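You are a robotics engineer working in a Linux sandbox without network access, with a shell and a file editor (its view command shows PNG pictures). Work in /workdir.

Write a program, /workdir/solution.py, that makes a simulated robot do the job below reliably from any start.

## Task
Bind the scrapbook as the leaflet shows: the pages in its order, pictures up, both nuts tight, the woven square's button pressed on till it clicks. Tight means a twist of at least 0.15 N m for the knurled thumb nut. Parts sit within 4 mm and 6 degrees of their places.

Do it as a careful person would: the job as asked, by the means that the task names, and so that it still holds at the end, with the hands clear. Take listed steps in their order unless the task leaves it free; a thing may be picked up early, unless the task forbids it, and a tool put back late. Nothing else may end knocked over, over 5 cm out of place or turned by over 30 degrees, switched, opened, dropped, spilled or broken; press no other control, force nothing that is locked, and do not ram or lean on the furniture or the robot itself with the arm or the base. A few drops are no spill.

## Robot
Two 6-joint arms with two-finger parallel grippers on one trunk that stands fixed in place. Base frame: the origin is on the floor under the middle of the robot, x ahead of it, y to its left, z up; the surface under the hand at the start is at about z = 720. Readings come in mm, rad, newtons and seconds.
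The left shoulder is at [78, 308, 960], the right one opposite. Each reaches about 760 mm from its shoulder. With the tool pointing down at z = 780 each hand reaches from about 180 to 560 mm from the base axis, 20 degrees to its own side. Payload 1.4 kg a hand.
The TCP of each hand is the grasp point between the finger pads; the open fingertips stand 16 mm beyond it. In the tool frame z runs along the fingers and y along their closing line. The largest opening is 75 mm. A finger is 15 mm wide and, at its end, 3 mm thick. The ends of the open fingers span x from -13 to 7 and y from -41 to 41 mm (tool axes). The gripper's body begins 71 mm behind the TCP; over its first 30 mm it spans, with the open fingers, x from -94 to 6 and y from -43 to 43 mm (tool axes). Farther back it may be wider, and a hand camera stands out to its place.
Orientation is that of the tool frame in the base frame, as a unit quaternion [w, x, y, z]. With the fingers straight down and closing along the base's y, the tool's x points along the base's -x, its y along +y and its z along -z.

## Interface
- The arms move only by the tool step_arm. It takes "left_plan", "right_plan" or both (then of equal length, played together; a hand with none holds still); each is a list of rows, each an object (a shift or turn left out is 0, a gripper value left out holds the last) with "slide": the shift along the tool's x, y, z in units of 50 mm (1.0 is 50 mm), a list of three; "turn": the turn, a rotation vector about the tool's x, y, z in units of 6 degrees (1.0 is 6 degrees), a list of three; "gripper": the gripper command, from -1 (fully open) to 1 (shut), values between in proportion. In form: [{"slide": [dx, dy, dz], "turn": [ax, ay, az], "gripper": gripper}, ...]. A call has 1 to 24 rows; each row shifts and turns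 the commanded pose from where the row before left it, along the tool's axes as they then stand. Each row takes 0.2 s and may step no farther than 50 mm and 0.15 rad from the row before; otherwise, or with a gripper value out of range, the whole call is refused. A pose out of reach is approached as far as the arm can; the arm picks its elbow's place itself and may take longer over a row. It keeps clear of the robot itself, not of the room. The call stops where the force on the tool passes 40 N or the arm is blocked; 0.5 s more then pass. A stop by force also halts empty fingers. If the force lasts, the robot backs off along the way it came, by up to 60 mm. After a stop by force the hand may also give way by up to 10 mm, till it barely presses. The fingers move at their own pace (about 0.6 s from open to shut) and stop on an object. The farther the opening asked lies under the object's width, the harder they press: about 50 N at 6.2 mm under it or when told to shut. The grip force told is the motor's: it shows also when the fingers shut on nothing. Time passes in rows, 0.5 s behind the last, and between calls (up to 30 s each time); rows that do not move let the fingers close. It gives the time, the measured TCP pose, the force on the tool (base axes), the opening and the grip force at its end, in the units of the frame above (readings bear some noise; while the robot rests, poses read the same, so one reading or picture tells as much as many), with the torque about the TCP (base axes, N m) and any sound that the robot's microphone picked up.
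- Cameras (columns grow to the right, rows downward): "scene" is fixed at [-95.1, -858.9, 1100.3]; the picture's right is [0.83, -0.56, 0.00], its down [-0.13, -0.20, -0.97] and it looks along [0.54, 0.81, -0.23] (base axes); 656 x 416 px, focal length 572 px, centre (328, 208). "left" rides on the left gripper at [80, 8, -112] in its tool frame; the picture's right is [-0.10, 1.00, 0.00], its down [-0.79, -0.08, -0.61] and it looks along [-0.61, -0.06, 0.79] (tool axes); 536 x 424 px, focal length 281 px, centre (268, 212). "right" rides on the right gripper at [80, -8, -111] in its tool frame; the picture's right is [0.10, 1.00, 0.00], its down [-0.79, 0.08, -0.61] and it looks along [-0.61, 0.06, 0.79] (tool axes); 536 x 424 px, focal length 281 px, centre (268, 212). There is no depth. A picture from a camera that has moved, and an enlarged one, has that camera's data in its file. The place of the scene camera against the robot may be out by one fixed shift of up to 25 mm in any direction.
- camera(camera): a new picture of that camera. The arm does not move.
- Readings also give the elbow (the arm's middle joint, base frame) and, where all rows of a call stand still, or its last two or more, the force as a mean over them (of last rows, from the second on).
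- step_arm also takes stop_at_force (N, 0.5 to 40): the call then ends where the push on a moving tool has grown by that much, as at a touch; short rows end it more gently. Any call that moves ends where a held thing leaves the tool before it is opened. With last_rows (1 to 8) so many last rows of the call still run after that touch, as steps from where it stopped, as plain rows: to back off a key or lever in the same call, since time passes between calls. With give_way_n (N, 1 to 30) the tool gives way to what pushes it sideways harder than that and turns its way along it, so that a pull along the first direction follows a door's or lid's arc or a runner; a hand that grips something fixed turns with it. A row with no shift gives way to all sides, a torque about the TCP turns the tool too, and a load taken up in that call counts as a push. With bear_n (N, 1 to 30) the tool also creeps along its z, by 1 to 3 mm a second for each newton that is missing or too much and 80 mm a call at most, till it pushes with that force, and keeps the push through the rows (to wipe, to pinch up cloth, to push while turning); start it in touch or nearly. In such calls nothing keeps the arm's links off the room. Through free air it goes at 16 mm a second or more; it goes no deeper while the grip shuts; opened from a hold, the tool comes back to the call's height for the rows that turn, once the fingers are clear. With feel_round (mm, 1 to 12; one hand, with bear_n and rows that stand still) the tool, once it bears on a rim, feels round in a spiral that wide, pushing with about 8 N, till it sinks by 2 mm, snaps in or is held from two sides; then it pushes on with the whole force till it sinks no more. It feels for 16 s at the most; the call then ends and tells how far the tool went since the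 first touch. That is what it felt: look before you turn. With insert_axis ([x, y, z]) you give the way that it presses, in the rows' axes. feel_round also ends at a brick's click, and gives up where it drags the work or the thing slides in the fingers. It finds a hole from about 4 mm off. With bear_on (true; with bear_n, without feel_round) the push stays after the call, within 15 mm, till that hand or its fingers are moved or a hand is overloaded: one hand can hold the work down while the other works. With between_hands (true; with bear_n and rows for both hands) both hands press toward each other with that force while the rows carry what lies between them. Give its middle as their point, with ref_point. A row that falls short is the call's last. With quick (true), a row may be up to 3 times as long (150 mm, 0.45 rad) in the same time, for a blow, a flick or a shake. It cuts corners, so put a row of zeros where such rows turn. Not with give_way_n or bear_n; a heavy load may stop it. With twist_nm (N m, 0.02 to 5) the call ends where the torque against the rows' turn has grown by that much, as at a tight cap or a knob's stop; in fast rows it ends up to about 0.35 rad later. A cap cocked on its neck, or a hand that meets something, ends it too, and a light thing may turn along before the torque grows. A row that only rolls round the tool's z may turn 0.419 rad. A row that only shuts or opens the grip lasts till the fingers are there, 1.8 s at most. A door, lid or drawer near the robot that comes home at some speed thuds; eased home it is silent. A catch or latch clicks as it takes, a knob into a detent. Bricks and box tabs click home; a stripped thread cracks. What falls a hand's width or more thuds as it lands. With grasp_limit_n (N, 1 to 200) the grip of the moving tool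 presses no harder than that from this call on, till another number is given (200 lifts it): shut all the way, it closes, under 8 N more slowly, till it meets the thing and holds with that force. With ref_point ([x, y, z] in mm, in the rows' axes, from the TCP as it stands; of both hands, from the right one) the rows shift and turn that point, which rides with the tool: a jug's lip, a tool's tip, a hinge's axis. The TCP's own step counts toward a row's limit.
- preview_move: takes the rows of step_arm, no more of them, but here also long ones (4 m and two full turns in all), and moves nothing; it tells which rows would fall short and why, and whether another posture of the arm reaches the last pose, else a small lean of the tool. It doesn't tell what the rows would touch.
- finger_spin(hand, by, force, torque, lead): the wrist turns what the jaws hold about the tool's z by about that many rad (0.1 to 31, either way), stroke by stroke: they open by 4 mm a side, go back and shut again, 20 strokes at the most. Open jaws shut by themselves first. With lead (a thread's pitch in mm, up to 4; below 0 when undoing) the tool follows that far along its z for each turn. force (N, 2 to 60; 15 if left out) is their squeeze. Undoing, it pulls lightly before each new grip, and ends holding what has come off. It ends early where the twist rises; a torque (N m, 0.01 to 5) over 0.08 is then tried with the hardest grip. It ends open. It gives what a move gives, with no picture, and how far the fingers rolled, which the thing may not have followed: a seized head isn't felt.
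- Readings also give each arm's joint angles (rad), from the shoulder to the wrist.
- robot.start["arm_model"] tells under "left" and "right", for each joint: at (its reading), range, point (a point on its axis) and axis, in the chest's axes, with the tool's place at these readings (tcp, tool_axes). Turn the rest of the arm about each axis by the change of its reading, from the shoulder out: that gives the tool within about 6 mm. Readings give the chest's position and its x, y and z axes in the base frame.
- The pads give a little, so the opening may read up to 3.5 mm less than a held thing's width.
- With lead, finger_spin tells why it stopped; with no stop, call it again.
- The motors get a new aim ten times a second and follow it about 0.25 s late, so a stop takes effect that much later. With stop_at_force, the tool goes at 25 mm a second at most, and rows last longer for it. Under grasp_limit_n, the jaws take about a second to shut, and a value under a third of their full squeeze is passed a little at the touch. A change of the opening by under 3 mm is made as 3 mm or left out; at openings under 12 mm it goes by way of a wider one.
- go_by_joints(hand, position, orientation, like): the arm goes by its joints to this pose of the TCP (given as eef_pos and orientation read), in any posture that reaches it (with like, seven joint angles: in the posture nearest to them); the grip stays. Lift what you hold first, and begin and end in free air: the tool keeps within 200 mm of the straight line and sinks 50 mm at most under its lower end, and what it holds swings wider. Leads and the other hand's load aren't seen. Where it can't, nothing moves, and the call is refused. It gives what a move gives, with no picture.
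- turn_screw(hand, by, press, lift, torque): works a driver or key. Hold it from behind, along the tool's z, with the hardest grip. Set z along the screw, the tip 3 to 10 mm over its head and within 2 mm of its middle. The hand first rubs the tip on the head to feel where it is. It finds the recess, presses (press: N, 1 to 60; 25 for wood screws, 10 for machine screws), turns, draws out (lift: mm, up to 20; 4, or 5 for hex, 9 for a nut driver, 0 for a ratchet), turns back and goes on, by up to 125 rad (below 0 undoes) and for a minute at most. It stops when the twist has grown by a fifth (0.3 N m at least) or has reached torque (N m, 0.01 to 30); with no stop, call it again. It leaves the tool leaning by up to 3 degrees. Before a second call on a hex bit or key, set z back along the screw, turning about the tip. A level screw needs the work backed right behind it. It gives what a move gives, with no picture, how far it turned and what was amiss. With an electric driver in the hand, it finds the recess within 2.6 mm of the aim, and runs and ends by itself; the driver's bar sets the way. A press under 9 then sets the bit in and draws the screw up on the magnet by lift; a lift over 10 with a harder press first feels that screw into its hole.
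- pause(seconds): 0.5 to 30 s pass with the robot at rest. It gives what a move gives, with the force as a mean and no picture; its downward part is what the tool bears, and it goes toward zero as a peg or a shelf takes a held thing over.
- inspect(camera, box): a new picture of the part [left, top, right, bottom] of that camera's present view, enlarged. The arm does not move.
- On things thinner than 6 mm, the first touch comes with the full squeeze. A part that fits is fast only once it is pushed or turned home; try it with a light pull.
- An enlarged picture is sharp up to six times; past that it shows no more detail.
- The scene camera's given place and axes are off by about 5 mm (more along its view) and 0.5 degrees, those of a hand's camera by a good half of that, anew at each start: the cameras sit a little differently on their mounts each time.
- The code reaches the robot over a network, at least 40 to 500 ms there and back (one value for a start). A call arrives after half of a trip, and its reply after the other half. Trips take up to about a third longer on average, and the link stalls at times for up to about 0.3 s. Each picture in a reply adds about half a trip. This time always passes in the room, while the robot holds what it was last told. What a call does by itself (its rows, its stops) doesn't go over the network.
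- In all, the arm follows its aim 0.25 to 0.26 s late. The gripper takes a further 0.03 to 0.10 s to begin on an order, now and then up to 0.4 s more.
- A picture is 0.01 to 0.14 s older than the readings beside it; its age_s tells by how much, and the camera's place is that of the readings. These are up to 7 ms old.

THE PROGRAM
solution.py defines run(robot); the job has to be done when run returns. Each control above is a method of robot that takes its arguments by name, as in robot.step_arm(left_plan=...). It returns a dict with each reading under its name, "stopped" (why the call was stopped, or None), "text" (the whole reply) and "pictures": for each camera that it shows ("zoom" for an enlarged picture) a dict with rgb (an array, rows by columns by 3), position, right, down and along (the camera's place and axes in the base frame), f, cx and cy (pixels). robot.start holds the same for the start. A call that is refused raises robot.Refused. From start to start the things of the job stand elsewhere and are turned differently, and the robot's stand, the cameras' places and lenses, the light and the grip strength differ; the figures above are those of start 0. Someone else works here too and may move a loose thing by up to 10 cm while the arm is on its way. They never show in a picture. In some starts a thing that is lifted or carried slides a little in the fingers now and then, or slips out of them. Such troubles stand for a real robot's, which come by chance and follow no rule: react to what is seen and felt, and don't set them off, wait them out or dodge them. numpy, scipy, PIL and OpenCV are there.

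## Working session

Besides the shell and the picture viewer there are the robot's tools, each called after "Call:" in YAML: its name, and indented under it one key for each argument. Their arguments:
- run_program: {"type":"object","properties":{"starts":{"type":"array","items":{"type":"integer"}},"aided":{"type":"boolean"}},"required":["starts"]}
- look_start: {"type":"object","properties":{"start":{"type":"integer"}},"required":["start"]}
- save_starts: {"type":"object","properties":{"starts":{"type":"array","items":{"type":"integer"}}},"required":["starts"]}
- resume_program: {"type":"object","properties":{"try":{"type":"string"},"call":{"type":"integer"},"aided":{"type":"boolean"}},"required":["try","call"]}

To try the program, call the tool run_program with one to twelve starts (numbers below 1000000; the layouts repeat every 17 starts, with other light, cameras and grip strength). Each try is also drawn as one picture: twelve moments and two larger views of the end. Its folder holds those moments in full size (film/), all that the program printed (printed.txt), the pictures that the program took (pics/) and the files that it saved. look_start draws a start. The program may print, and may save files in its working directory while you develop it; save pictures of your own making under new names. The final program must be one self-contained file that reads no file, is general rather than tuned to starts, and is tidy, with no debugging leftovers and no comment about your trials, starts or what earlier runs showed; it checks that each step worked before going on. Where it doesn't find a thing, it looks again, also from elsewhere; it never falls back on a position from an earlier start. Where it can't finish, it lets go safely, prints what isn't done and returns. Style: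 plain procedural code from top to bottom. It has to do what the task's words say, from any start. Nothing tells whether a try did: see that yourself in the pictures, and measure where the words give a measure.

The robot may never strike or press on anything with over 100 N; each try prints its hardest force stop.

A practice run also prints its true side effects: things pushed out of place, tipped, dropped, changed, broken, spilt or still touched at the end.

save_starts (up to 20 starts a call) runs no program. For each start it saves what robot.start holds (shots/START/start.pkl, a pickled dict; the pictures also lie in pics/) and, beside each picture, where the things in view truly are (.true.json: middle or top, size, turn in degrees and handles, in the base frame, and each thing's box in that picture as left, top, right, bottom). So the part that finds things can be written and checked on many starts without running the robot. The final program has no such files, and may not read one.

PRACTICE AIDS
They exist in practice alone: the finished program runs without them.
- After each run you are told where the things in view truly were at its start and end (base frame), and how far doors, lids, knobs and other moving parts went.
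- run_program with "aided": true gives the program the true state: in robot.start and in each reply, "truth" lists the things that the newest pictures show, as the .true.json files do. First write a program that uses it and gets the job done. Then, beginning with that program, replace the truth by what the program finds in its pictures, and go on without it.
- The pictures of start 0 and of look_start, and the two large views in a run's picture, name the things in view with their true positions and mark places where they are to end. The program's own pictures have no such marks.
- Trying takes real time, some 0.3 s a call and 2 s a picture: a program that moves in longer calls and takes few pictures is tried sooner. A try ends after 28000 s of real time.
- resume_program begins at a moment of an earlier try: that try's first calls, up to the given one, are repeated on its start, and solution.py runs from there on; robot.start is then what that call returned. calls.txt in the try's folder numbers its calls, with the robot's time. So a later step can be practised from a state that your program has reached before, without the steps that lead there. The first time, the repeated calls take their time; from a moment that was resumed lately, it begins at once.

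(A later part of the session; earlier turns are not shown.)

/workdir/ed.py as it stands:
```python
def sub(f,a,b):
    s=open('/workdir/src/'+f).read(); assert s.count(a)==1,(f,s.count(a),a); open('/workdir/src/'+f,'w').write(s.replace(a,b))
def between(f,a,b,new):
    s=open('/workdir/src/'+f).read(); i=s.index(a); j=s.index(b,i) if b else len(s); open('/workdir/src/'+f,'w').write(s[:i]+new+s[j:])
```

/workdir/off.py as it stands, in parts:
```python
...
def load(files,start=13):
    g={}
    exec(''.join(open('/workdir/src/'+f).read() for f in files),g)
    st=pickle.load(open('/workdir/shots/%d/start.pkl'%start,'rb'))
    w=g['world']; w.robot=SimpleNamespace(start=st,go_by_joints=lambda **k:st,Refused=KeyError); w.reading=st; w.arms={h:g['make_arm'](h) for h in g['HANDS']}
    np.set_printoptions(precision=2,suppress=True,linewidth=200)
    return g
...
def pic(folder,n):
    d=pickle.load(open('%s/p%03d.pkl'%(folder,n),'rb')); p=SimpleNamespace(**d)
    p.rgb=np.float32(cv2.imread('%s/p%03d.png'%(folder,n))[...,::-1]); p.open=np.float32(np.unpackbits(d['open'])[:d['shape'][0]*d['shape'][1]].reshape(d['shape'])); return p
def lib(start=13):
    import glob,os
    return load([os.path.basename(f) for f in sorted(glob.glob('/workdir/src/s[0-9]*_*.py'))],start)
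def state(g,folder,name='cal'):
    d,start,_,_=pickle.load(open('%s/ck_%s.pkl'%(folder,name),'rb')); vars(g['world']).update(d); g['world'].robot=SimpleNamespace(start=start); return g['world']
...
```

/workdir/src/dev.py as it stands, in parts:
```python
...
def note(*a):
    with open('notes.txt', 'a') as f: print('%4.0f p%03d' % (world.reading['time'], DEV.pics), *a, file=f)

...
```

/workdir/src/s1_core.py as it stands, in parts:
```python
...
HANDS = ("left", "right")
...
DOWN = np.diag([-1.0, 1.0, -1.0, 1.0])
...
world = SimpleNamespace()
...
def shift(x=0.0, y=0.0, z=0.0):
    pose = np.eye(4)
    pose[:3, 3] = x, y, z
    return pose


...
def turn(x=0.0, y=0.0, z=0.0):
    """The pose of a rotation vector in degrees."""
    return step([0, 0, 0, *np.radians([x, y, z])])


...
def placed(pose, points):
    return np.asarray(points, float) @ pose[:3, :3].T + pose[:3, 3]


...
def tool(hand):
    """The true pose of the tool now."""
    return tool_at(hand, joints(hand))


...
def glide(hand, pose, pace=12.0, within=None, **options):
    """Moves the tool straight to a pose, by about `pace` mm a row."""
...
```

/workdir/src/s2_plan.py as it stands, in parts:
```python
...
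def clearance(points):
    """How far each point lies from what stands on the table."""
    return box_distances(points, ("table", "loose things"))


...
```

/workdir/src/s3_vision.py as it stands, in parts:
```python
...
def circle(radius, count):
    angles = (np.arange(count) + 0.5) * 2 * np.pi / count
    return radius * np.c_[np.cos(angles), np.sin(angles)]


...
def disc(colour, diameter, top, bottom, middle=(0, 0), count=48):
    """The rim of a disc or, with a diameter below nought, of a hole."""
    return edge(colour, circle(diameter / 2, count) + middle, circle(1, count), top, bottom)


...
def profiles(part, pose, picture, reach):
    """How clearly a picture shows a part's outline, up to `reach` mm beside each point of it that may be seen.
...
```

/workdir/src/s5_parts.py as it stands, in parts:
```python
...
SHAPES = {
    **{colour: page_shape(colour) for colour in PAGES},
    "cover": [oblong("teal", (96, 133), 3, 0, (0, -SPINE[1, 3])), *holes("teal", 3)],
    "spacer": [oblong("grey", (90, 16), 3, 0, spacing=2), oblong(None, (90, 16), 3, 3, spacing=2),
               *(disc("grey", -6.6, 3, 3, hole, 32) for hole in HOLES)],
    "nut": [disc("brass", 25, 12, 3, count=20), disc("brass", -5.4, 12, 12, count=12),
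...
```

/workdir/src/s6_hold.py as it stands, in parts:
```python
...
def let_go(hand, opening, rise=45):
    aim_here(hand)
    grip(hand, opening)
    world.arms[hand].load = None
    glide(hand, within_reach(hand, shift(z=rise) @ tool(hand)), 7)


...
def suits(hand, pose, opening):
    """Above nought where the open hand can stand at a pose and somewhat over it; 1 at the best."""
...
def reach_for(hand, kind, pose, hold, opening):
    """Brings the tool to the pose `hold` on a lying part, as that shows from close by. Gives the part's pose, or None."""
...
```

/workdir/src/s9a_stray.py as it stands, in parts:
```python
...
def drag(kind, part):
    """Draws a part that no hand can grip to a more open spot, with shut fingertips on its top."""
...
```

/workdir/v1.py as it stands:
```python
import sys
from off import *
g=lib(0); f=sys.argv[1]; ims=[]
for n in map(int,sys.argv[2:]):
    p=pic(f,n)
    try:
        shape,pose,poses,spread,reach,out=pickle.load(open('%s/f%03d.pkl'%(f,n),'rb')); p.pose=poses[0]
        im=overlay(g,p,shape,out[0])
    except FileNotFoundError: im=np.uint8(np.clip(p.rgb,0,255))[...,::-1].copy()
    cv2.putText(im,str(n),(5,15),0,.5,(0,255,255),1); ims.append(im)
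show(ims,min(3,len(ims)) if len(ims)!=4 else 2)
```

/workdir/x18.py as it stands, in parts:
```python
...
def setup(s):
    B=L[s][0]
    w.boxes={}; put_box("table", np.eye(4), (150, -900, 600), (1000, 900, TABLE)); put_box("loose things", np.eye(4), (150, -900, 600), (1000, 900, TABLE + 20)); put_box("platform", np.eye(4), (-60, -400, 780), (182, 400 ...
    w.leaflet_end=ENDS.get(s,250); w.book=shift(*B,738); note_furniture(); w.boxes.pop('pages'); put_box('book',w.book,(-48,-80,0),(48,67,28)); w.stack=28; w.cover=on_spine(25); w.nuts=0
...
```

```bash
cd /workdir; cut -c1-150 runs/035_start0/notes.txt; cut -c1-150 runs/035_start13/notes.txt
```

```text
 155 p038 leaflet 0.6824657917022705 246 0.0
 155 p038 checkpoint 00cal call 68
 155 p038 ---- button 1
 158 p040 button score 0.75 share 0.63 [-85.51 -73.56 -17.3    0.02   0.02  -0.  ]
 158 p041 button score 0.70 share 0.58 [ 80.22 -83.48 -18.3   -0.01  -0.06   0.  ]
 158 p042 button score 0.59 share 0.29 [-84.19 245.95 -17.22  -0.01  -0.01   0.  ]
 158 p043 button score 0.53 share 0.28 [-94.84 245.89 -16.63   0.01   0.     0.  ]
 166 p045 button score 0.68 share 0.59 [ 81.19 -79.92 -17.04   0.05   0.03   0.  ]
 166 p046 button score 0.59 share 0.36 [315.44 339.69 -17.4   -0.02   0.01   0.  ]
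 166 p047 button score 0.54 share 0.39 [-75.16 -70.23 -18.37  -0.03  -0.01   0.  ]
 166 p048 button score 0.51 share 0.24 [-63.23 -63.1  -18.8    0.     0.     0.  ]
 179 p050 button score 0.88 share 0.57 [166.33 301.69 -18.7   -0.01   0.03  -0.  ]
 179 p051 button score 0.75 share 0.74 [-86.81 -72.81 -16.53  -0.13  -0.05   0.  ]
 179 p051 button plan 1.68 right 50 there 1.00 tilt 15 grip 0
 193 p053   near 0.17 [-4.46 -2.63 -4.15  0.   -0.   -0.  ]
 193 p053 ---- button 1
 199 p055 button score 0.72 share 0.60 [ 80.53 -81.65 -18.23  -0.01  -0.05   0.  ]
 199 p056 button score 0.70 share 0.51 [-105.97   13.86  -17.82   -0.02   -0.      0.  ]
 199 p057 button score 0.62 share 0.31 [-84.   245.92 -17.     0.02  -0.     0.  ]
 199 p058 button score 0.54 share 0.30 [-96.85 246.24 -16.55   0.03  -0.     0.  ]
 206 p060 button score 0.68 share 0.61 [ 81.34 -79.82 -17.     0.05   0.02  -0.  ]
 206 p061 button score 0.57 share 0.30 [-99.39  12.86 -16.91   0.02   0.01  -0.  ]
 206 p062 button score 0.52 share 0.29 [318.37 351.59 -17.29   0.     0.01  -0.  ]
 214 p064 button score 0.85 share 0.67 [166.47 302.16 -19.1   -0.03   0.07  -0.  ]
 214 p065 button score 0.77 share 0.83 [ 78.7  -80.88 -17.45  -0.22  -0.23   0.  ]
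 214 p065 button plan 1.90 right 0 there 1.00 tilt 10 grip 0
 231 p067   near 0.83 [ 0.73 -0.86  5.55  0.   -0.12  0.  ]
 238 p067   grip button 22.1 50.3
 240 p069   upturned 0.63
 240 p069 turn over 0.39710021703482046 [-111.51   41.35  -18.      0.      0.     69.64]
 264 p069   flip grip 22.1
 295 p069   flip grip 22.1
 310 p069 ---- button 0
 315 p071 stray button score 0.97 share 0.83 [-111.21   42.55   -6.76   -1.52   -2.1    -0.74] False
 315 p072 stray button score 0.97 share 0.83 [-111.1    42.55   -7.62   -0.95   -1.77   -0.93] False
 315 p073 stray button score 0.95 share 0.56 [-109.05   16.      5.19    8.61   -6.78   -1.81] False
 315 p074 stray button score 0.94 share 0.53 [-109.37   16.35    6.32    9.93   -5.76   -1.68] False
 323 p076 stray button score 0.94 share 0.69 [-109.98   36.54   -4.31   -2.4     0.46    0.37] False
 323 p077 stray button score 0.93 share 0.82 [-106.42    7.97   -5.12   -0.2    -1.47   -0.6 ] False
 323 p078 stray button score 0.93 share 0.74 [-107.28    7.09   -1.32   -0.02    2.93   -1.51] False
 323 p079 stray button score 0.92 share 0.83 [-109.83   37.92   -6.98    0.19    0.15   -0.79] False
 331 p081 stray button score 0.99 share 0.75 [-111.82   48.03   -5.06    3.75   -2.78   -0.16] False
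 331 p082 stray button score 0.98 share 0.80 [-111.96   47.47   -5.48    0.03   -1.33   -0.75] False
 331 p083 stray button score 0.97 share 0.32 [-111.37   26.97   13.44    6.21   -0.57   -0.4 ] False
 331 p084 stray button score 0.96 share 0.40 [-112.61   31.43   21.36    2.93   -9.1     0.22] False
 342 p086 stray button score 0.89 share 0.44 [-96.84  10.07  12.43  -6.82 -10.15  -1.14] False
 342 p087 stray button score 0.88 share 0.45 [-98.28   9.2    9.74 -12.25  -4.4   -0.16] False
 342 p088 stray button score 0.86 share 0.33 [ 18.72 117.66 -29.86 -22.85   3.91  -1.05] False
 342 p089 stray button score 0.85 share 0.35 [  8.38  88.34  32.35 -33.98  -0.71  -1.62] False
 352 p091 stray button score 0.78 share 0.16 [-56.45 -69.34 -13.33 -10.86  16.88  -0.83] True
 352 p092 stray button score 0.74 share 0.22 [-83.88 -58.1   23.37   1.06  43.91   0.09] False
 352 p093 stray button score 0.72 share 0.26 [-109.56 -172.59  -25.36   24.81    4.29   -2.16] True
 352 p094 stray button score 0.71 share 0.18 [-116.69 -174.44  -15.95   22.63   10.4     0.07] False
 363 p096 stray button score 0.70 share 0.28 [  63.49 -159.66   59.79   16.52  -12.61    1.31] True
 363 p097 stray button score 0.68 share 0.29 [ 55.21 -43.62 -39.25   3.34  55.93  -0.55] False
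 363 p098 stray button score 0.67 share 0.31 [  63.51 -160.01   60.72   16.98  -11.76    1.9 ] True
 363 p099 stray button score 0.65 share 0.38 [  17.69 -156.77   86.86    7.34   24.48    0.53] True
 383 p101 stray button score 0.83 share 0.23 [ 16.52 229.17  52.82 -10.11   6.91   0.55] False
 383 p102 stray button score 0.81 share 0.32 [ 13.66 166.44  54.55  10.75  10.17  -1.03] False
 383 p103 stray button score 0.81 share 0.37 [ 16.27 267.32  40.97  -2.84  17.38   0.63] False
 383 p104 stray button score 0.80 share 0.32 [ 15.87 198.07  38.95  12.57  14.68  -1.08] False
 404 p106 stray button score 1.00 share 0.56 [230.83 -49.44 -47.99   1.08   0.22  -0.48] False
 404 p107 stray button score 0.92 share 0.56 [226.43 -49.39 -40.96   0.24   2.3   -1.69] False
 404 p108 stray button score 0.82 share 0.48 [ 218.63 -118.51  -82.83   -7.78    6.92   -1.78] False
 404 p109 stray button score 0.60 share 0.38 [ 201.23 -112.8   -49.17  -11.12   19.35    5.97] False
 411 p111 stray button score 0.88 share 0.46 [258.41 200.16 -31.11   6.77   5.36   0.85] False
 411 p112 stray button score 0.87 share 0.37 [ 65.98 205.84  56.75 -13.35 -12.2   -0.4 ] False
 411 p113 stray button score 0.87 share 0.30 [ 64.23 172.94  59.22  -9.81  -4.84   0.81] False
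 411 p114 stray button score 0.85 share 0.31 [ 64.68 139.5   54.79 -16.15  -6.16   1.28] False
 429 p116 stray button score 0.84 share 0.37 [-16.38 223.32  47.59   8.93   2.27   0.13] False
 429 p117 stray button score 0.82 share 0.29 [-14.2  255.94  46.32   3.18  -0.7   -0.22] False
 429 p118 stray button score 0.81 share 0.40 [-15.44 222.33  46.31   7.21   1.68  -0.95] False
 429 p119 stray button score 0.81 share 0.37 [ -5.77 178.17  20.64  20.3    8.71  -2.07] False
 438 p121 stray button score 0.73 share 0.16 [  17.24 -339.99    9.85   33.68   27.62   -2.2 ] True
 438 p122 stray button score 0.72 share 0.37 [  34.75 -199.64   12.92   14.28    8.08    0.36] False
 438 p123 stray button score 0.72 share 0.34 [  35.56 -200.21   10.31    9.2     8.66   -0.27] False
 438 p124 stray button score 0.68 share 0.32 [  25.32 -248.64   50.22  -12.32   -1.26   -1.45] False
 448 p126 stray button score 1.00 share 0.82 [171.71 304.08 -16.36   0.31  -0.61  -0.52] True
 448 p126 button plan 1.65 left -40 there 1.00 tilt 35 grip 0
 464 p128   near 0.82 [ 1.38 -0.67  1.62 -0.03 -0.06  0.  ]
 473 p128   grip button 22.4 49.8
 476 p130   upturned 0.62
 506 p132 stray button score 0.99 share 0.66 [ 97.99 121.76 -19.09  -6.42  -2.11  -0.34] True
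 506 p132 drag 0.9374571190881507 right [-19.41 -72.44   0.  ] 2.8104029274898465 [ 0.    0.34 -0.94]
 522 p134   near 0.72 [ 1.7  -1.11  0.88  0.09  0.01  0.  ]
 550 p136 stray button score 0.98 share 0.80 [ 97.8  116.35 -17.7   -1.84   0.67  -0.21] True
 550 p136 ---- nut 1
 557 p138 nut score 0.92 share 0.84 [-109.66   40.89  -18.76   -0.05    0.03   -0.  ]
 557 p138 nut plan 1.90 right 70 there 1.00 tilt 10 grip 0
 571 p140   near 0.75 [ 0.99  1.68 -1.58 -0.07  0.06  0.  ]
 582 p140   grip nut 22.1 49.5
 585 p142   upturned 0.51
 585 p142 turn over 0.39710021703482046 [-111.51   41.35  -18.      0.      0.     69.64]
 605 p142   flip grip 22.1
 630 p142   flip grip 22.1
 646 p142 ---- nut 1
 652 p144 stray nut score 0.91 share 0.87 [-106.44   10.6   -16.04    0.51   -0.92   -0.95] True
 652 p144 nut plan 1.90 right 70 there 1.00 tilt 10 grip 0
 665 p146   near 0.92 [ 1.72 -0.33 -1.27  0.03  0.03  0.  ]
 672 p146   grip nut 22.4 50.5
 674 p148   upturned 0.54
 674 p148 turn over 0.39710021703482046 [-111.51   41.35  -18.      0.      0.     69.64]
 700 p148 stopped: stopped in row 1 (right hand): the force on the tool passed its limit at 50 N (the readings are from after the stop); the commanded
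 700 p148   flip grip 22.4
 735 p148   flip grip 22.4
 760 p148 ---- nut 0
 766 p150 stray nut score 0.93 share 0.86 [-114.41   39.36    0.84   10.01    2.01   -0.48] False
 766 p151 stray nut score 0.93 share 0.86 [-114.5    39.58    1.01   11.46    3.12   -1.95] False
 772 p153 stray nut score 0.99 share 0.81 [-113.72   30.63    3.76   -9.1     3.79   -0.22] False
 772 p154 stray nut score 0.99 share 0.77 [-113.58   32.99   -1.4    -6.1     4.27   -0.8 ] False
 772 p155 stray nut score 0.52 share 0.50 [ 13.28  88.02  10.51 -26.75   4.04  -2.15] False
 772 p156 stray nut score 0.50 share 0.56 [  -0.99 -141.96   69.4    -1.11    0.97   -0.77] False
 780 p158 stray nut score 0.90 share 0.76 [-113.75   41.17   -1.51    7.01   -2.03   -0.7 ] False
 780 p159 stray nut score 0.88 share 0.72 [-113.96   42.79    2.09    7.87   -3.17   -1.42] False
 780 p160 stray nut score 0.59 share 0.46 [ -8.1  184.29  22.43  -7.05  -8.39   0.18] False
 780 p161 stray nut score 0.59 share 0.48 [ -8.99 183.22  24.93 -10.51  -2.22   0.14] False
 791 p163 stray nut score 0.57 share 0.68 [103.89 120.92 -31.89   0.57  -0.55  -0.54] False
 791 p164 stray nut score 0.57 share 0.68 [104.6  121.58 -33.15   1.16  -0.46  -0.4 ] False
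 791 p165 stray nut score 0.57 share 0.56 [ 47.1   62.65 -22.14 -26.78  20.86   1.17] True
 791 p166 stray nut score 0.53 share 0.51 [ 50.13  65.15 -29.88 -19.39  17.13   0.13] True
 802 p168 stray nut score 0.52 share 0.55 [-109.35 -176.86   -6.56   12.2     7.14   -4.22] False
 802 p169 stray nut score 0.50 share 0.51 [ -99.25 -183.34  -41.2     0.22   12.31    4.78] False
 802 p170 stray nut score 0.47 share 0.48 [-109.29 -224.99  -28.59    5.93   13.83   -0.17] True
 802 p171 stray nut score 0.46 share 0.44 [-115.38 -218.26   -1.93    5.34    6.19   -0.94] True
 813 p173 stray nut score 0.51 share 0.46 [ 66.7  -50.17 -77.98  10.97   9.74   0.46] False
 813 p174 stray nut score 0.48 share 0.59 [ -39.91 -156.05   94.24   -0.24   10.83   -1.6 ] True
 813 p175 stray nut score 0.47 share 0.46 [  87.16 -176.8    13.58   -3.51    0.36   -0.92] True
 813 p176 stray nut score 0.44 share 0.40 [  28.88 -162.12   57.02    3.47   -3.84    0.35] True
 835 p178 stray nut score 0.60 share 0.45 [ 50.48 197.7   30.48   9.74   0.1    0.36] False
 835 p179 stray nut score 0.60 share 0.45 [ 51.02 198.21  30.84  13.33  -2.94   0.01] False
 835 p180 stray nut score 0.58 share 0.44 [ 40.29 230.68  32.11 -10.51   7.09  -1.31] False
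 835 p181 stray nut score 0.57 share 0.61 [103.52 112.16 -32.06   0.36  -0.87  -0.95] False
 856 p183 stray nut score 0.84 share 0.77 [234.09 -49.86 -55.85   2.31   2.14  -0.37] False
 856 p184 stray nut score 0.72 share 0.70 [229.21 -48.87 -48.06   7.72   3.89  -1.7 ] False
 856 p185 stray nut score 0.47 share 0.58 [187.15 -48.72 -69.96   3.45  23.9    0.51] False
 856 p186 stray nut score 0.38 share 0.58 [ 215.19 -119.98  -79.39  -16.72   13.3     1.05] False
 865 p188 stray nut score 0.60 share 0.40 [ 51.59 186.52  15.18  -0.93   4.23  -0.51] False
 865 p189 stray nut score 0.60 share 0.46 [ 51.78 186.36  15.1   -4.31   3.19  -0.23] False
 865 p190 stray nut score 0.57 share 0.43 [ 66.27 227.59  10.37   0.16  -2.95  -0.19] False
 865 p191 stray nut score 0.57 share 0.48 [ 63.97 215.53  32.81  -9.03   0.47   0.12] False
 883 p193 stray nut score 0.55 share 0.41 [ -3.44 290.33  24.52  -0.33   7.89  -1.15] False
 883 p194 stray nut score 0.54 share 0.38 [ -4.02 250.64  25.69   1.05   3.43   0.03] False
 883 p195 stray nut score 0.53 share 0.49 [ 12.35 206.17   8.74   9.25   8.02   0.04] False
 883 p196 stray nut score 0.52 share 0.45 [ 11.76 242.77 -11.57  -1.82   0.46   0.01] True
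 893 p198 stray nut score 0.65 share 0.48 [  -9.89 -242.07   40.88    0.8     9.39   -0.66] False
 893 p199 stray nut score 0.63 share 0.43 [ -11.97 -241.03   48.01    4.55    9.     -0.8 ] False
 893 p200 stray nut score 0.54 share 0.42 [   2.64 -174.      4.71   10.75   18.6     0.62] True
 893 p201 stray nut score 0.48 share 0.43 [  17.54 -245.44   52.4    -3.38   11.15   -2.04] False
 903 p203 stray nut score 0.62 share 0.51 [281.34 157.22  -3.99  -7.17 -10.54  -0.33] False
 903 p204 stray nut score 0.53 share 0.48 [ 72.61 197.91   3.14   9.37  -7.14   0.1 ] True
 903 p205 stray nut score 0.53 share 0.46 [ 73.31 199.6    5.63  12.68  -8.15   0.06] False
 903 p206 stray nut score 0.44 share 0.48 [ 75.69 282.54  22.24   5.47  -8.58  -0.82] False
 926 p209 stray nut score 0.97 share 0.86 [-114.99   39.31   -1.19    9.25    2.17    0.21] False
 926 p210 stray nut score 0.97 share 0.85 [-115.21   39.49   -0.25    9.59    2.1    -0.59] False
 932 p212 stray nut score 0.99 share 0.77 [-112.91   31.85    0.71   -7.81    0.73   -0.38] False
 932 p213 stray nut score 0.99 share 0.79 [-113.63   31.08    2.6    -8.91    4.69   -0.75] False
 932 p214 stray nut score 0.56 share 0.52 [ 18.57  92.75   3.99 -22.11  -2.76   0.01] True
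 932 p215 stray nut score 0.48 share 0.48 [ -69.28 -133.41   87.57   -5.77   10.21    0.1 ] False
 939 p217 stray nut score 0.90 share 0.79 [-113.93   37.95   -7.72    2.57    2.86   -1.38] False
 939 p218 stray nut score 0.89 share 0.78 [-114.74   40.2    -3.07    4.57    3.9    -1.62] False
 939 p219 stray nut score 0.58 share 0.54 [-14.66 147.88  24.69  -2.2    4.98  -2.72] False
 939 p220 stray nut score 0.58 share 0.54 [-17.52 212.45  46.66 -14.48   0.24  -1.2 ] False
 950 p222 stray nut score 0.59 share 0.43 [ 55.02  69.24 -41.45 -12.64   8.38  -2.79] False
 950 p223 stray nut score 0.57 share 0.47 [ 51.09  66.81 -33.29 -16.41  10.4    0.64] False
 950 p224 stray nut score 0.56 share 0.70 [105.66 122.59 -34.79   1.32  -1.1   -0.89] False
 950 p225 stray nut score 0.56 share 0.67 [102.8  120.14 -29.93  -0.21   0.4   -0.01] True
 950 p225 drag 0.9085091745287516 right [-19.41 -72.44   0.  ] 6.8544322324152525 [ 0.    0.34 -0.94]
 967 p227   near 0.69 [-3.75 -0.77  4.5   0.08 -0.   -0.  ]
 993 p229 stray nut score 0.48 share 0.48 [ 48.71 132.08  24.14  -9.46  -4.42  -0.74] False
 993 p230 stray nut score 0.48 share 0.45 [ 49.07 133.82  15.78 -12.48  -3.7   -1.32] False
 993 p231 stray nut score 0.46 share 0.55 [228.61 124.48 -43.89   7.36  27.79  -2.03] False
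 993 p232 stray nut score 0.44 share 0.36 [ 23.18 139.64  11.37  -0.24   5.38   0.13] False
1001 p234 stray nut score 0.62 share 0.66 [227.78  99.52 -57.45   1.33  32.22   0.05] False
1001 p235 stray nut score 0.59 share 0.46 [ 67.73 182.36  23.48 -12.41 -16.45  -1.46] False
1001 p236 stray nut score 0.58 share 0.51 [ 51.81 186.39  16.64   2.34   2.89  -0.64] False
1001 p237 stray nut score 0.57 share 0.49 [ 66.82 228.84   8.21   1.42  -5.57  -0.94] False
1009 p239 stray nut score 0.58 share 0.73 [104.65 120.96 -33.54   1.14  -0.6    0.1 ] False
1009 p240 stray nut score 0.56 share 0.73 [105.35 121.59 -34.81   1.38  -1.17  -1.6 ] False
1009 p241 stray nut score 0.53 share 0.53 [ 51.98  67.57 -35.04 -19.26  13.73  -0.95] False
1009 p242 stray nut score 0.51 share 0.55 [ 48.1   63.68 -24.91 -21.05  11.3   -2.61] True
1017 p244 stray nut score 0.88 share 0.70 [232.53 -53.11 -53.2    7.69   3.12  -1.1 ] False
1017 p245 stray nut score 0.69 share 0.67 [224.87 -54.17 -41.08   0.76   5.9   -3.2 ] False
1017 p246 stray nut score 0.46 share 0.47 [211.42  77.44 -24.62  -0.94  -1.79   0.95] False
1017 p247 stray nut score 0.43 share 0.59 [185.93 -53.07 -66.92  -1.83  23.79  -3.11] False
1040 p249 stray nut score 0.60 share 0.44 [ 49.8  198.21  32.22  11.22   1.87  -1.12] False
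1040 p250 stray nut score 0.59 share 0.65 [101.81 112.01 -29.39   0.92   1.56  -1.08] True
 137 p038 leaflet 0.6608321666717529 214 0.0
 137 p038 checkpoint 00cal call 70
 137 p038 ---- button 1
 145 p040 button score 0.86 share 0.78 [-96.35  70.27 -18.75   0.01  -0.01  -0.  ]
 145 p040 button plan 1.85 left 30 there 1.00 tilt 15 grip 0
 153 p042   near 0.83 [ 1.17  0.64 -0.37 -0.01  0.03  0.  ]
 159 p042   grip button 22.2 49.4
 161 p044   upturned 0.33
 161 p044 turn over 0.39394919423087915 [-112.68   38.05  -18.     -0.     -0.   -109.43]
 183 p044   flip grip 22.2
 203 p044   flip grip 21.8
 217 p044 ---- button 1
 227 p046 stray button score 1.00 share 0.63 [-125.95    6.84    1.48    2.73    0.94   -0.47] False
 227 p047 stray button score 1.00 share 0.80 [-125.31    4.08   -4.6    -0.8    -0.3    -0.62] False
 227 p048 stray button score 1.00 share 0.82 [-111.22   47.01  -16.86   -0.91   -1.56   -0.46] True
 227 p048 button plan 1.85 left -40 there 1.00 tilt 15 grip 0
 242 p050   near 0.83 [ 0.33 -0.91 -0.22  0.02  0.04 -0.  ]
 247 p050   grip button 22.6 50.1
 249 p052   upturned 0.71
 249 p052 turn over 0.39394919423087915 [-112.68   38.05  -18.     -0.     -0.   -109.43]
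 271 p052   flip grip 22.9
 294 p052   flip grip 21.8
 312 p052 ---- button 0
 322 p054 stray button score 1.00 share 0.82 [-112.1    14.97  -18.52    0.21   -0.07   -0.41] True
 322 p054 button plan 1.85 left -40 there 1.00 tilt 15 grip 0
 337 p056   near 0.82 [ 0.03 -1.1  -0.94  0.02  0.03 -0.  ]
 345 p056   grip button 22.6 50.0
 347 p058   upturned 0.54
 375 p060 stray button score 0.98 share 0.33 [-81.46 -42.8    8.41  -9.63   0.8   -0.68] False
 375 p061 stray button score 0.98 share 0.67 [-170.68  -67.24   -2.41   -0.4     1.58   -0.42] False
 375 p062 stray button score 0.98 share 0.77 [-171.13  -67.44   -4.29   -0.75    1.82   -0.08] False
 375 p063 stray button score 0.98 share 0.28 [-83.04 -42.25   9.36  -6.94   6.59  -0.6 ] False
 391 p065 stray button score 0.96 share 0.31 [-87.01 -30.38  18.62   9.44   2.46  -1.86] False
 391 p066 stray button score 0.96 share 0.36 [-87.85 -28.85  23.53  11.05  -0.28  -0.95] False
 391 p067 stray button score 0.94 share 0.75 [-172.59  -64.72   -2.99   -0.9     1.13    0.3 ] False
 391 p068 stray button score 0.93 share 0.56 [-171.63  -62.52    4.13   -2.03   -0.49   -1.09] False
 402 p070 stray button score 0.98 share 0.30 [ 66.13 -60.91  16.51  -3.08   9.08  -1.41] False
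 402 p071 stray button score 0.97 share 0.63 [ 75.52 -65.5   -0.4    2.13   1.27  -0.61] True
 402 p071 drag 0.6507649511231123 left [-19.41 -72.44   0.  ] 2.862488685275519 [ 0.32 -0.56 -0.77]
 420 p073   near 0.64 [ 1.65 -2.5  -5.88  0.09  0.18 -0.  ]
 451 p075 stray button score 1.00 share 0.83 [ 79.91 -88.16  -6.37   0.46  -1.59  -0.4 ] True
 451 p075 ---- nut 1
 466 p077 nut score 0.69 share 0.86 [-174.84  -68.31  -16.95   -0.03    0.03   -0.  ]
 466 p077 nut plan 1.90 left -90 there 1.00 tilt 10 grip 0
 481 p079   near 0.91 [ 2.07  0.42 -0.35 -0.07  0.09 -0.  ]
 487 p079   grip nut 23.3 50.4
 489 p081   upturned 0.57
 489 p081 turn over 0.39394919423087915 [-112.68   38.05  -18.     -0.     -0.   -109.43]
 507 p081   flip grip 22.9
 527 p081   flip grip 21.8
 539 p081 ---- nut 1
 548 p083 stray nut score 0.86 share 0.85 [-109.77   38.43  -21.31    1.39    0.96    0.27] True
 548 p083 nut plan 1.90 left -30 there 1.00 tilt 10 grip 0
 562 p085   near 0.75 [-0.78 -0.49  0.42  0.03 -0.    0.  ]
 566 p085   grip nut 22.2 49.8
 569 p087   upturned 0.57
 569 p087 turn over 0.39394919423087915 [-112.68   38.05  -18.     -0.     -0.   -109.43]
 589 p087   flip grip 21.8
 609 p087   flip grip 0.0
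 624 p087 ---- nut 0
 633 p089 stray nut score 0.84 share 0.85 [-119.38   15.08  -16.6     0.2    -0.45   -0.34] True
 633 p089 nut plan 1.90 left -40 there 1.00 tilt 10 grip 0
 646 p091   near 0.92 [-1.15 -0.64 -0.76  0.   -0.01  0.  ]
 654 p091   grip nut 23.7 50.3
 656 p093   upturned 0.32
 676 p095 stray nut score 0.72 share 0.89 [-112.5   -39.7   -17.45    0.21   -1.38    0.03] True
 676 p095 drag 1.0 right [-53.03  53.03   0.  ] 49.79482703525474 [ 0.  0. -1.]
 687 p097   near 0.90 [ 0.59 -1.82 -0.96 -0.1   0.01 -0.  ]
 714 p099 stray nut score 0.77 share 0.88 [-114.23  -40.43  -16.86    1.33   -0.87   -0.36] True
```

```bash
cd /workdir; python3 v1.py runs/035_start13 43 51 57 80 86 92 48 83 97; tail -30 runs/035_start13/calls.txt | cut -c1-220
```

```text
389 663.0 s go_by_joints
390 664.2 s step_arm
391 665.0 s step_arm
392 667.4 s step_arm
393 672.2 s step_arm
394 675.9 s step_arm
395 676.0 s camera
396 677.8 s inspect
397 680.6 s go_by_joints
398 682.2 s step_arm
399 686.8 s step_arm
400 686.9 s camera
401 687.1 s inspect
402 688.6 s step_arm
403 690.2 s step_arm
404 691.0 s step_arm
405 691.8 s step_arm
406 692.6 s step_arm
407 693.4 s step_arm
408 694.6 s step_arm
409 699.0 s step_arm
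410 699.8 s go_by_joints
411 701.0 s step_arm
412 703.0 s step_arm
413 708.2 s step_arm
414 712.2 s step_arm
415 713.8 s step_arm
416 713.9 s camera
417 715.8 s inspect
418 720.2 s step_arm
```

View /tmp/m.png

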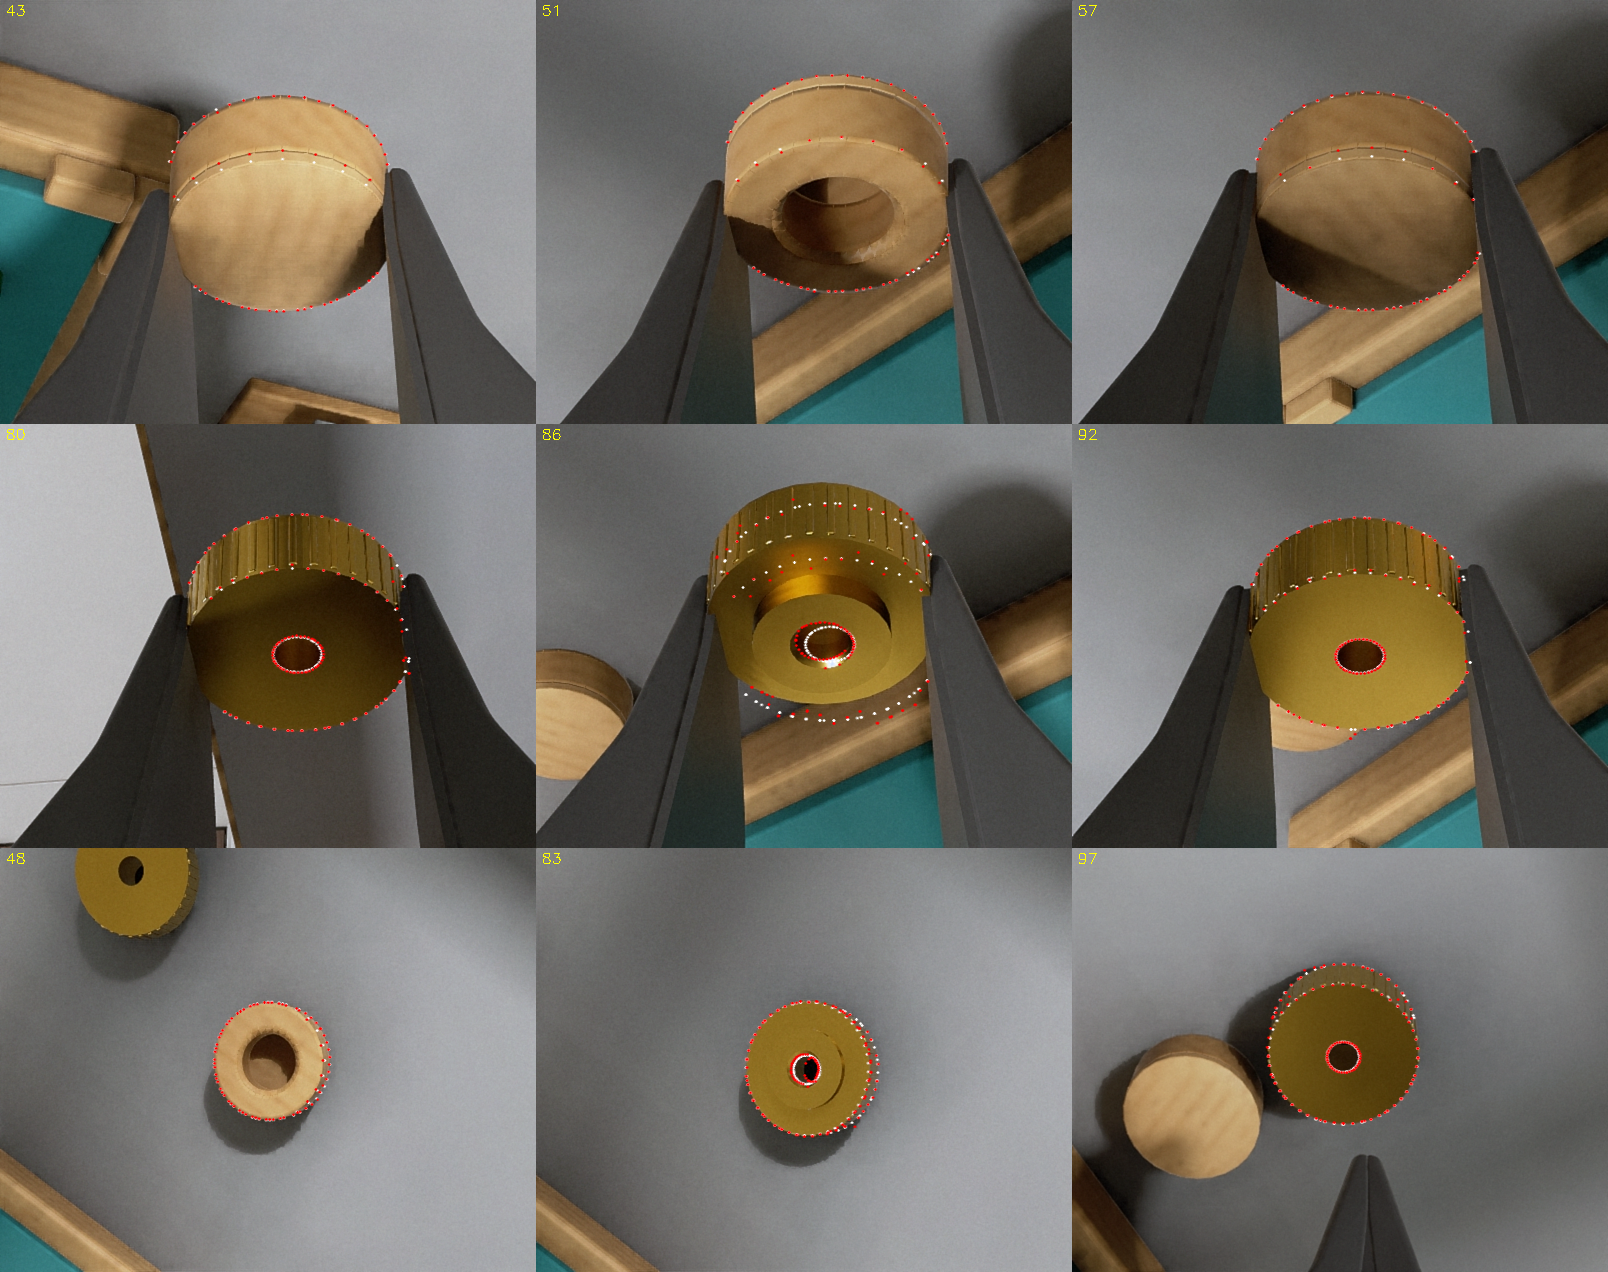

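```bash
cd /workdir; cat > an32.py <<'EOF'
from off import *
import glob,re
g=lib(0); globals().update(g); w=g['world']
UP={'nut':[disc("brass",25,12,3,count=20),disc(None,25,12,3),disc(None,25,12,12),disc(None,-6,15,15,count=40),disc(None,14,15,12,count=24)],'button':[*SHAPES['button'],disc(None,-12,9.1,9.1)]}
def test(f,n,kind):
    p=pic(f,n); shape,pose,poses,spread,reach,res=pickle.load(open('%s/f%03d.pkl'%(f,n),'rb')); p.pose=poses[0]
    g['close_up']=lambda *a:p
    q,a=g['observe']('left',SHAPES[kind],[res[0]],(2,2,2,1,1,1),5)
    q2,b=g['observe']('left',UP[kind],[res[0]],(2,2,2,1,1,1),5)
    ring=disc(None,14,15,12) if kind=='nut' else disc(None,-12,9.1,9.1)
    cl=profiles(ring,q2,p,1.0)[3]
    ring2=disc(None,-6,15,15)
    return round(b-a,2),round(a,2),*np.percentile(cl.max(1),[40,60,75]).round(3),f[-7:],n
for want,ups in (('nut',[('034_start132',215),('034_start132',220),('034_start132',226),('035_start0',140),('035_start0',141),('035_start13',85),('035_start13',86),('035_start0',147)]),('button',[('035_start13',50),('035_start13',51),('035_start13',48)])):
  for f,n in ups: print('UP',want,*test('runs/'+f,n,want))
  out=[]
  for f in sorted(glob.glob('runs/03[24]_*')):
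    try: state(g,f,'00cal')
    except FileNotFoundError: continue
    first=False
    for l in open(f+'/notes.txt'):
        t=l.split()
        if '----' in l: kind=t[3]; first=True
        if (' seen ' in l and first) and kind==want:
            first=False; out.append(test(f,int(t[1][1:]),kind))
  for k in (0,2,3): 
    print(want,len(out),'by',k); [print('  ',*o) for o in sorted(out,key=lambda o:-o[k])[:4]]
EOF
timeout 570 python3 an32.py
```

```text
UP nut 0.14 0.68 0.022 0.067 0.102 tart132 215
UP nut 0.1 0.72 0.073 0.154 0.2 tart132 220
UP nut 0.11 0.71 0.06 0.067 0.081 tart132 226
UP nut 0.12 0.75 0.022 0.037 0.067 _start0 140
UP nut 0.16 0.71 0.038 0.051 0.081 _start0 141
UP nut 0.15 0.75 0.017 0.057 0.098 start13 85
UP nut 0.16 0.72 0.027 0.041 0.061 start13 86
UP nut -0.1 0.87 0.014 0.016 0.017 _start0 147
nut 45 by 0
   0.02 0.55 0.201 0.226 0.416 tart107 253
   0.01 0.47 0.074 0.177 0.358 tart132 221
   -0.05 0.61 0.245 0.255 0.261 tart107 318
   -0.07 0.68 0.253 0.267 0.276 tart107 271
nut 45 by 2
   -0.07 0.68 0.253 0.267 0.276 tart107 271
   -0.05 0.61 0.245 0.255 0.261 tart107 318
   -0.07 0.81 0.202 0.258 0.35 tart107 375
   0.02 0.55 0.201 0.226 0.416 tart107 253
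nut 45 by 3
   -0.07 0.68 0.253 0.267 0.276 tart107 271
   -0.07 0.81 0.202 0.258 0.35 tart107 375
   -0.05 0.61 0.245 0.255 0.261 tart107 318
   0.02 0.55 0.201 0.226 0.416 tart107 253
UP button 0.05 0.83 0.113 0.134 0.179 start13 50
UP button 0.01 0.79 0.065 0.109 0.136 start13 51
UP button 0.05 0.82 0.148 0.201 0.235 start13 48
button 11 by 0
   -0.01 0.73 0.017 0.018 0.021 tart123 276
   -0.03 0.73 0.012 0.013 0.014 tart105 249
   -0.03 0.66 0.014 0.016 0.017 tart117 278
   -0.06 0.73 0.014 0.018 0.02 tart119 264
button 11 by 2
   -0.01 0.73 0.017 0.018 0.021 tart123 276
   -0.08 0.7 0.015 0.024 0.036 tart126 270
   -0.03 0.66 0.014 0.016 0.017 tart117 278
   -0.06 0.73 0.014 0.018 0.02 tart119 264
button 11 by 3
   -0.08 0.7 0.015 0.024 0.036 tart126 270
   -0.06 0.73 0.014 0.018 0.02 tart119 264
   -0.01 0.73 0.017 0.018 0.021 tart123 276
   -0.03 0.66 0.014 0.016 0.017 tart117 278
```

```bash
cd /workdir; sed -i "s/if (' seen ' in l and first) and kind==want:/if (' seen ' in l and first) and kind==want and f[-3:] not in ('107','132'):/; s/for k in (0,2,3)/for k in (0,3,4)/" an32.py; timeout 570 python3 an32.py | grep -v UP; python3 - <<'EOF'
import pickle,numpy as np
from off import *
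g=lib(0); globals().update(g)
EOF
grep -h "nut score" runs/03[24]_*/notes.txt | awk '{print $7}' | sort -n | tr '\n' ' '; echo;  grep -h "button score" runs/03[24]_*/notes.txt | awk '{print $7}' | sort -n | tr '\n' ' '
```

```text
nut 37 by 0
   -0.15 0.78 0.01 0.067 0.152 tart104 211
   -0.16 0.87 0.013 0.017 0.02 tart117 176
   -0.16 0.76 0.009 0.112 0.191 tart121 215
   -0.18 0.86 0.01 0.013 0.014 tart112 234
nut 37 by 3
   -0.18 0.77 0.08 0.188 0.234 tart129 220
   -0.2 0.77 0.01 0.123 0.336 tart112 186
   -0.16 0.76 0.009 0.112 0.191 tart121 215
   -0.25 0.89 0.011 0.102 0.173 tart117 213
nut 37 by 4
   -0.2 0.77 0.01 0.123 0.336 tart112 186
   -0.18 0.77 0.08 0.188 0.234 tart129 220
   -0.22 0.78 0.01 0.081 0.22 tart116 235
   -0.16 0.76 0.009 0.112 0.191 tart121 215
button 11 by 0
   -0.01 0.73 0.017 0.018 0.021 tart123 276
   -0.03 0.73 0.012 0.013 0.014 tart105 249
   -0.03 0.66 0.014 0.016 0.017 tart117 278
   -0.06 0.73 0.014 0.018 0.02 tart119 264
button 11 by 3
   -0.08 0.7 0.015 0.024 0.036 tart126 270
   -0.06 0.73 0.014 0.018 0.02 tart119 264
   -0.01 0.73 0.017 0.018 0.021 tart123 276
   -0.03 0.66 0.014 0.016 0.017 tart117 278
button 11 by 4
   -0.14 0.69 0.01 0.015 0.049 tart116 410
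   -0.08 0.7 0.015 0.024 0.036 tart126 270
   -0.01 0.73 0.017 0.018 0.021 tart123 276
   -0.06 0.73 0.014 0.018 0.02 tart119 264
0.34 0.36 0.38 0.38 0.39 0.39 0.44 0.44 0.45 0.46 0.60 0.62 0.67 0.67 0.68 0.78 0.80 0.81 0.82 0.83 0.83 0.84 0.85 0.85 0.85 0.85 0.85 0.86 0.86 0.86 0.86 0.87 0.87 0.87 0.88 0.88 0.89 0.89 0.89 0.89 0.89 0.89 0.90 0.90 0.90 0.90 0.90 0.90 0.90 0.90 0.90 0.90 0.90 0.90 0.90 0.91 0.91 0.91 0.91 0.91 0.91 0.91 0.92 0.92 
0.15 0.16 0.21 0.21 0.22 0.24 0.25 0.25 0.25 0.25 0.25 0.28 0.28 0.28 0.30 0.30 0.30 0.30 0.32 0.32 0.32 0.33 0.34 0.34 0.34 0.36 0.36 0.36 0.36 0.36 0.37 0.37 0.37 0.38 0.38 0.38 0.39 0.39 0.39 0.45 0.49 0.51 0.51 0.51 0.52 0.70 0.77 0.77 0.78 0.78 0.78 0.79 0.79 0.80 0.82 0.82 0.83 0.83 0.83 0.83 0.83 0.83 0.83 0.83 0.83 0.83 0.83 0.83 0.83 
```

```bash
cd /workdir; cat > /tmp/e4.py <<'EOF'
from ed import *
between('s9a_stray.py','def drag(','def is_upturned','''def rake(kind, part):
    """Rakes a nut or the button that no hand can grip to a more open spot, with the fingertips set behind it."""
    middle = placed(part, [0, 0, 5])

    def promise(way):
        free = clearance(middle + np.outer([25, 50, 75], way))
        strain = min(abs(norm((middle + 75 * way - arm.points[0])[:2]) - 400) for arm in world.arms.values())
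        return min(free[-1], 50) - strain / 3 if free.min() > 13 else -np.inf

    for way in sorted((way for way in np.c_[circle(1, 12), np.zeros(12)] if np.isfinite(promise(way))), key=promise)[::-1][:5]:
        plans = []
        for hand, yaw, tilt, roll in product(HANDS, range(-90, 91, 15), (15, 35, 50, 60, 68), (0, -90, 90)):
            touch = shift(*middle - 24 * way) @ turn(z=yaw) @ turn(y=-tilt) @ turn(z=roll) @ DOWN @ shift(-2, 0, -15)
            plans.append((min(suits(hand, shift(*far * way) @ touch, 0) for far in (0, 80)), hand, touch))
        worth, hand, touch = max(plans, key=lambda plan: plan[0])
        note("rake", worth, hand, way, promise(way), touch[:3, 2])
        if worth > 0:
            if reach_for(hand, kind, part, inv(part) @ touch, 0) is not None:
                glide(hand, shift(*80 * way) @ tool(hand), 4)
                let_go(hand, 0)
            return


''')
EOF
PYTHONPATH=. python3 /tmp/e4.py; cat > x19.py <<'EOF'
from x18 import *
C=[(0,657,160),(1,210,0),(1,216,94),(1,610,195),(2,747,190),(2,764,194),(2,737,179),(2,677,182),(2,743,276),(2,774,190),(3,231,309),(6,672,174),(10,737,217),(10,699,177),(11,600,-182),(14,749,178),(14,739,210),(14,761,167),(14,682,122),(14,763,229)]
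def job(c):
    setup(c[0]); out=[]; g['note']=lambda *a: out.append('%.2f %s w%s z%s'%(a[1],a[2],a[3][:2].round(1),a[5].round(2))); g['reach_for']=lambda *a:None
    t=time.time(); rake('nut',shift(*c[1:],720)); print(c,len(out),max(out,key=lambda s:float(s.split()[0])) if out else None,'%.0fs'%(time.time()-t),flush=True)
if __name__=='__main__': Pool(2).map(job,C)
EOF
OMP_NUM_THREADS=1 OPENBLAS_NUM_THREADS=1 timeout 560 python3 x19.py
```

```text
(0, 657, 160) 1 0.65 left w[-1.   0.3] z[ 0.54 -0.54 -0.64] 6s
(1, 610, 195) 2 0.66 left w[-1.   0.3] z[ 0.54 -0.54 -0.64] 11s
(2, 747, 190) 1 0.13 left w[-1.   0.3] z[ 0.84 -0.22 -0.5 ] 7s
(1, 210, 0) 5 -0.85 left w[0.3 1. ] z[ 0.   -0.93 -0.37] 15s
(2, 764, 194) 2 0.10 left w[-0.7  0.7] z[ 0.84 -0.22 -0.5 ] 14s
(1, 216, 94) 5 -0.91 left w[ 0.3 -1. ] z[ 0.   -0.26 -0.97] 16s
(2, 737, 179) 1 0.13 left w[-0.7  0.7] z[ 0.75 -0.43 -0.5 ] 7s
(2, 677, 182) 2 0.60 left w[-0.3  1. ] z[ 0.54 -0.54 -0.64] 13s
(2, 743, 276) 1 0.24 left w[-1.   0.3] z[ 0.74 -0.2  -0.64] 7s
(10, 737, 217) 2 0.13 left w[-0.7  0.7] z[ 0.75 -0.43 -0.5 ] 14s
(2, 774, 190) 5 -0.01 left w[-0.3  1. ] z[ 0.84 -0.22 -0.5 ] 36s
(10, 699, 177) 1 0.39 left w[-0.7  0.7] z[ 0.66 -0.38 -0.64] 7s
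(11, 600, -182) 1 0.55 right w[-1.   0.3] z[ 0.55 -0.15 -0.82] 5s
(14, 749, 178) 1 0.23 left w[-1.   0.3] z[ 0.66 -0.38 -0.64] 7s
(3, 231, 309) 5 -0.41 left w[ 0.3 -1. ] z[ 0.   -0.26 -0.97] 22s
(14, 739, 210) 1 0.60 left w[-1.   0.3] z[ 0.66 -0.38 -0.64] 7s
(14, 761, 167) 1 0.11 left w[-1.   0.3] z[ 0.75 -0.43 -0.5 ] 7s
(6, 672, 174) 2 0.63 left w[-0.3  1. ] z[ 0.55 -0.15 -0.82] 12s
(14, 682, 122) 1 0.52 left w[-0.7  0.7] z[ 0.66 -0.38 -0.64] 6s
(14, 763, 229) 1 0.13 left w[-1.   0.3] z[ 0.87  0.   -0.5 ] 7s
```

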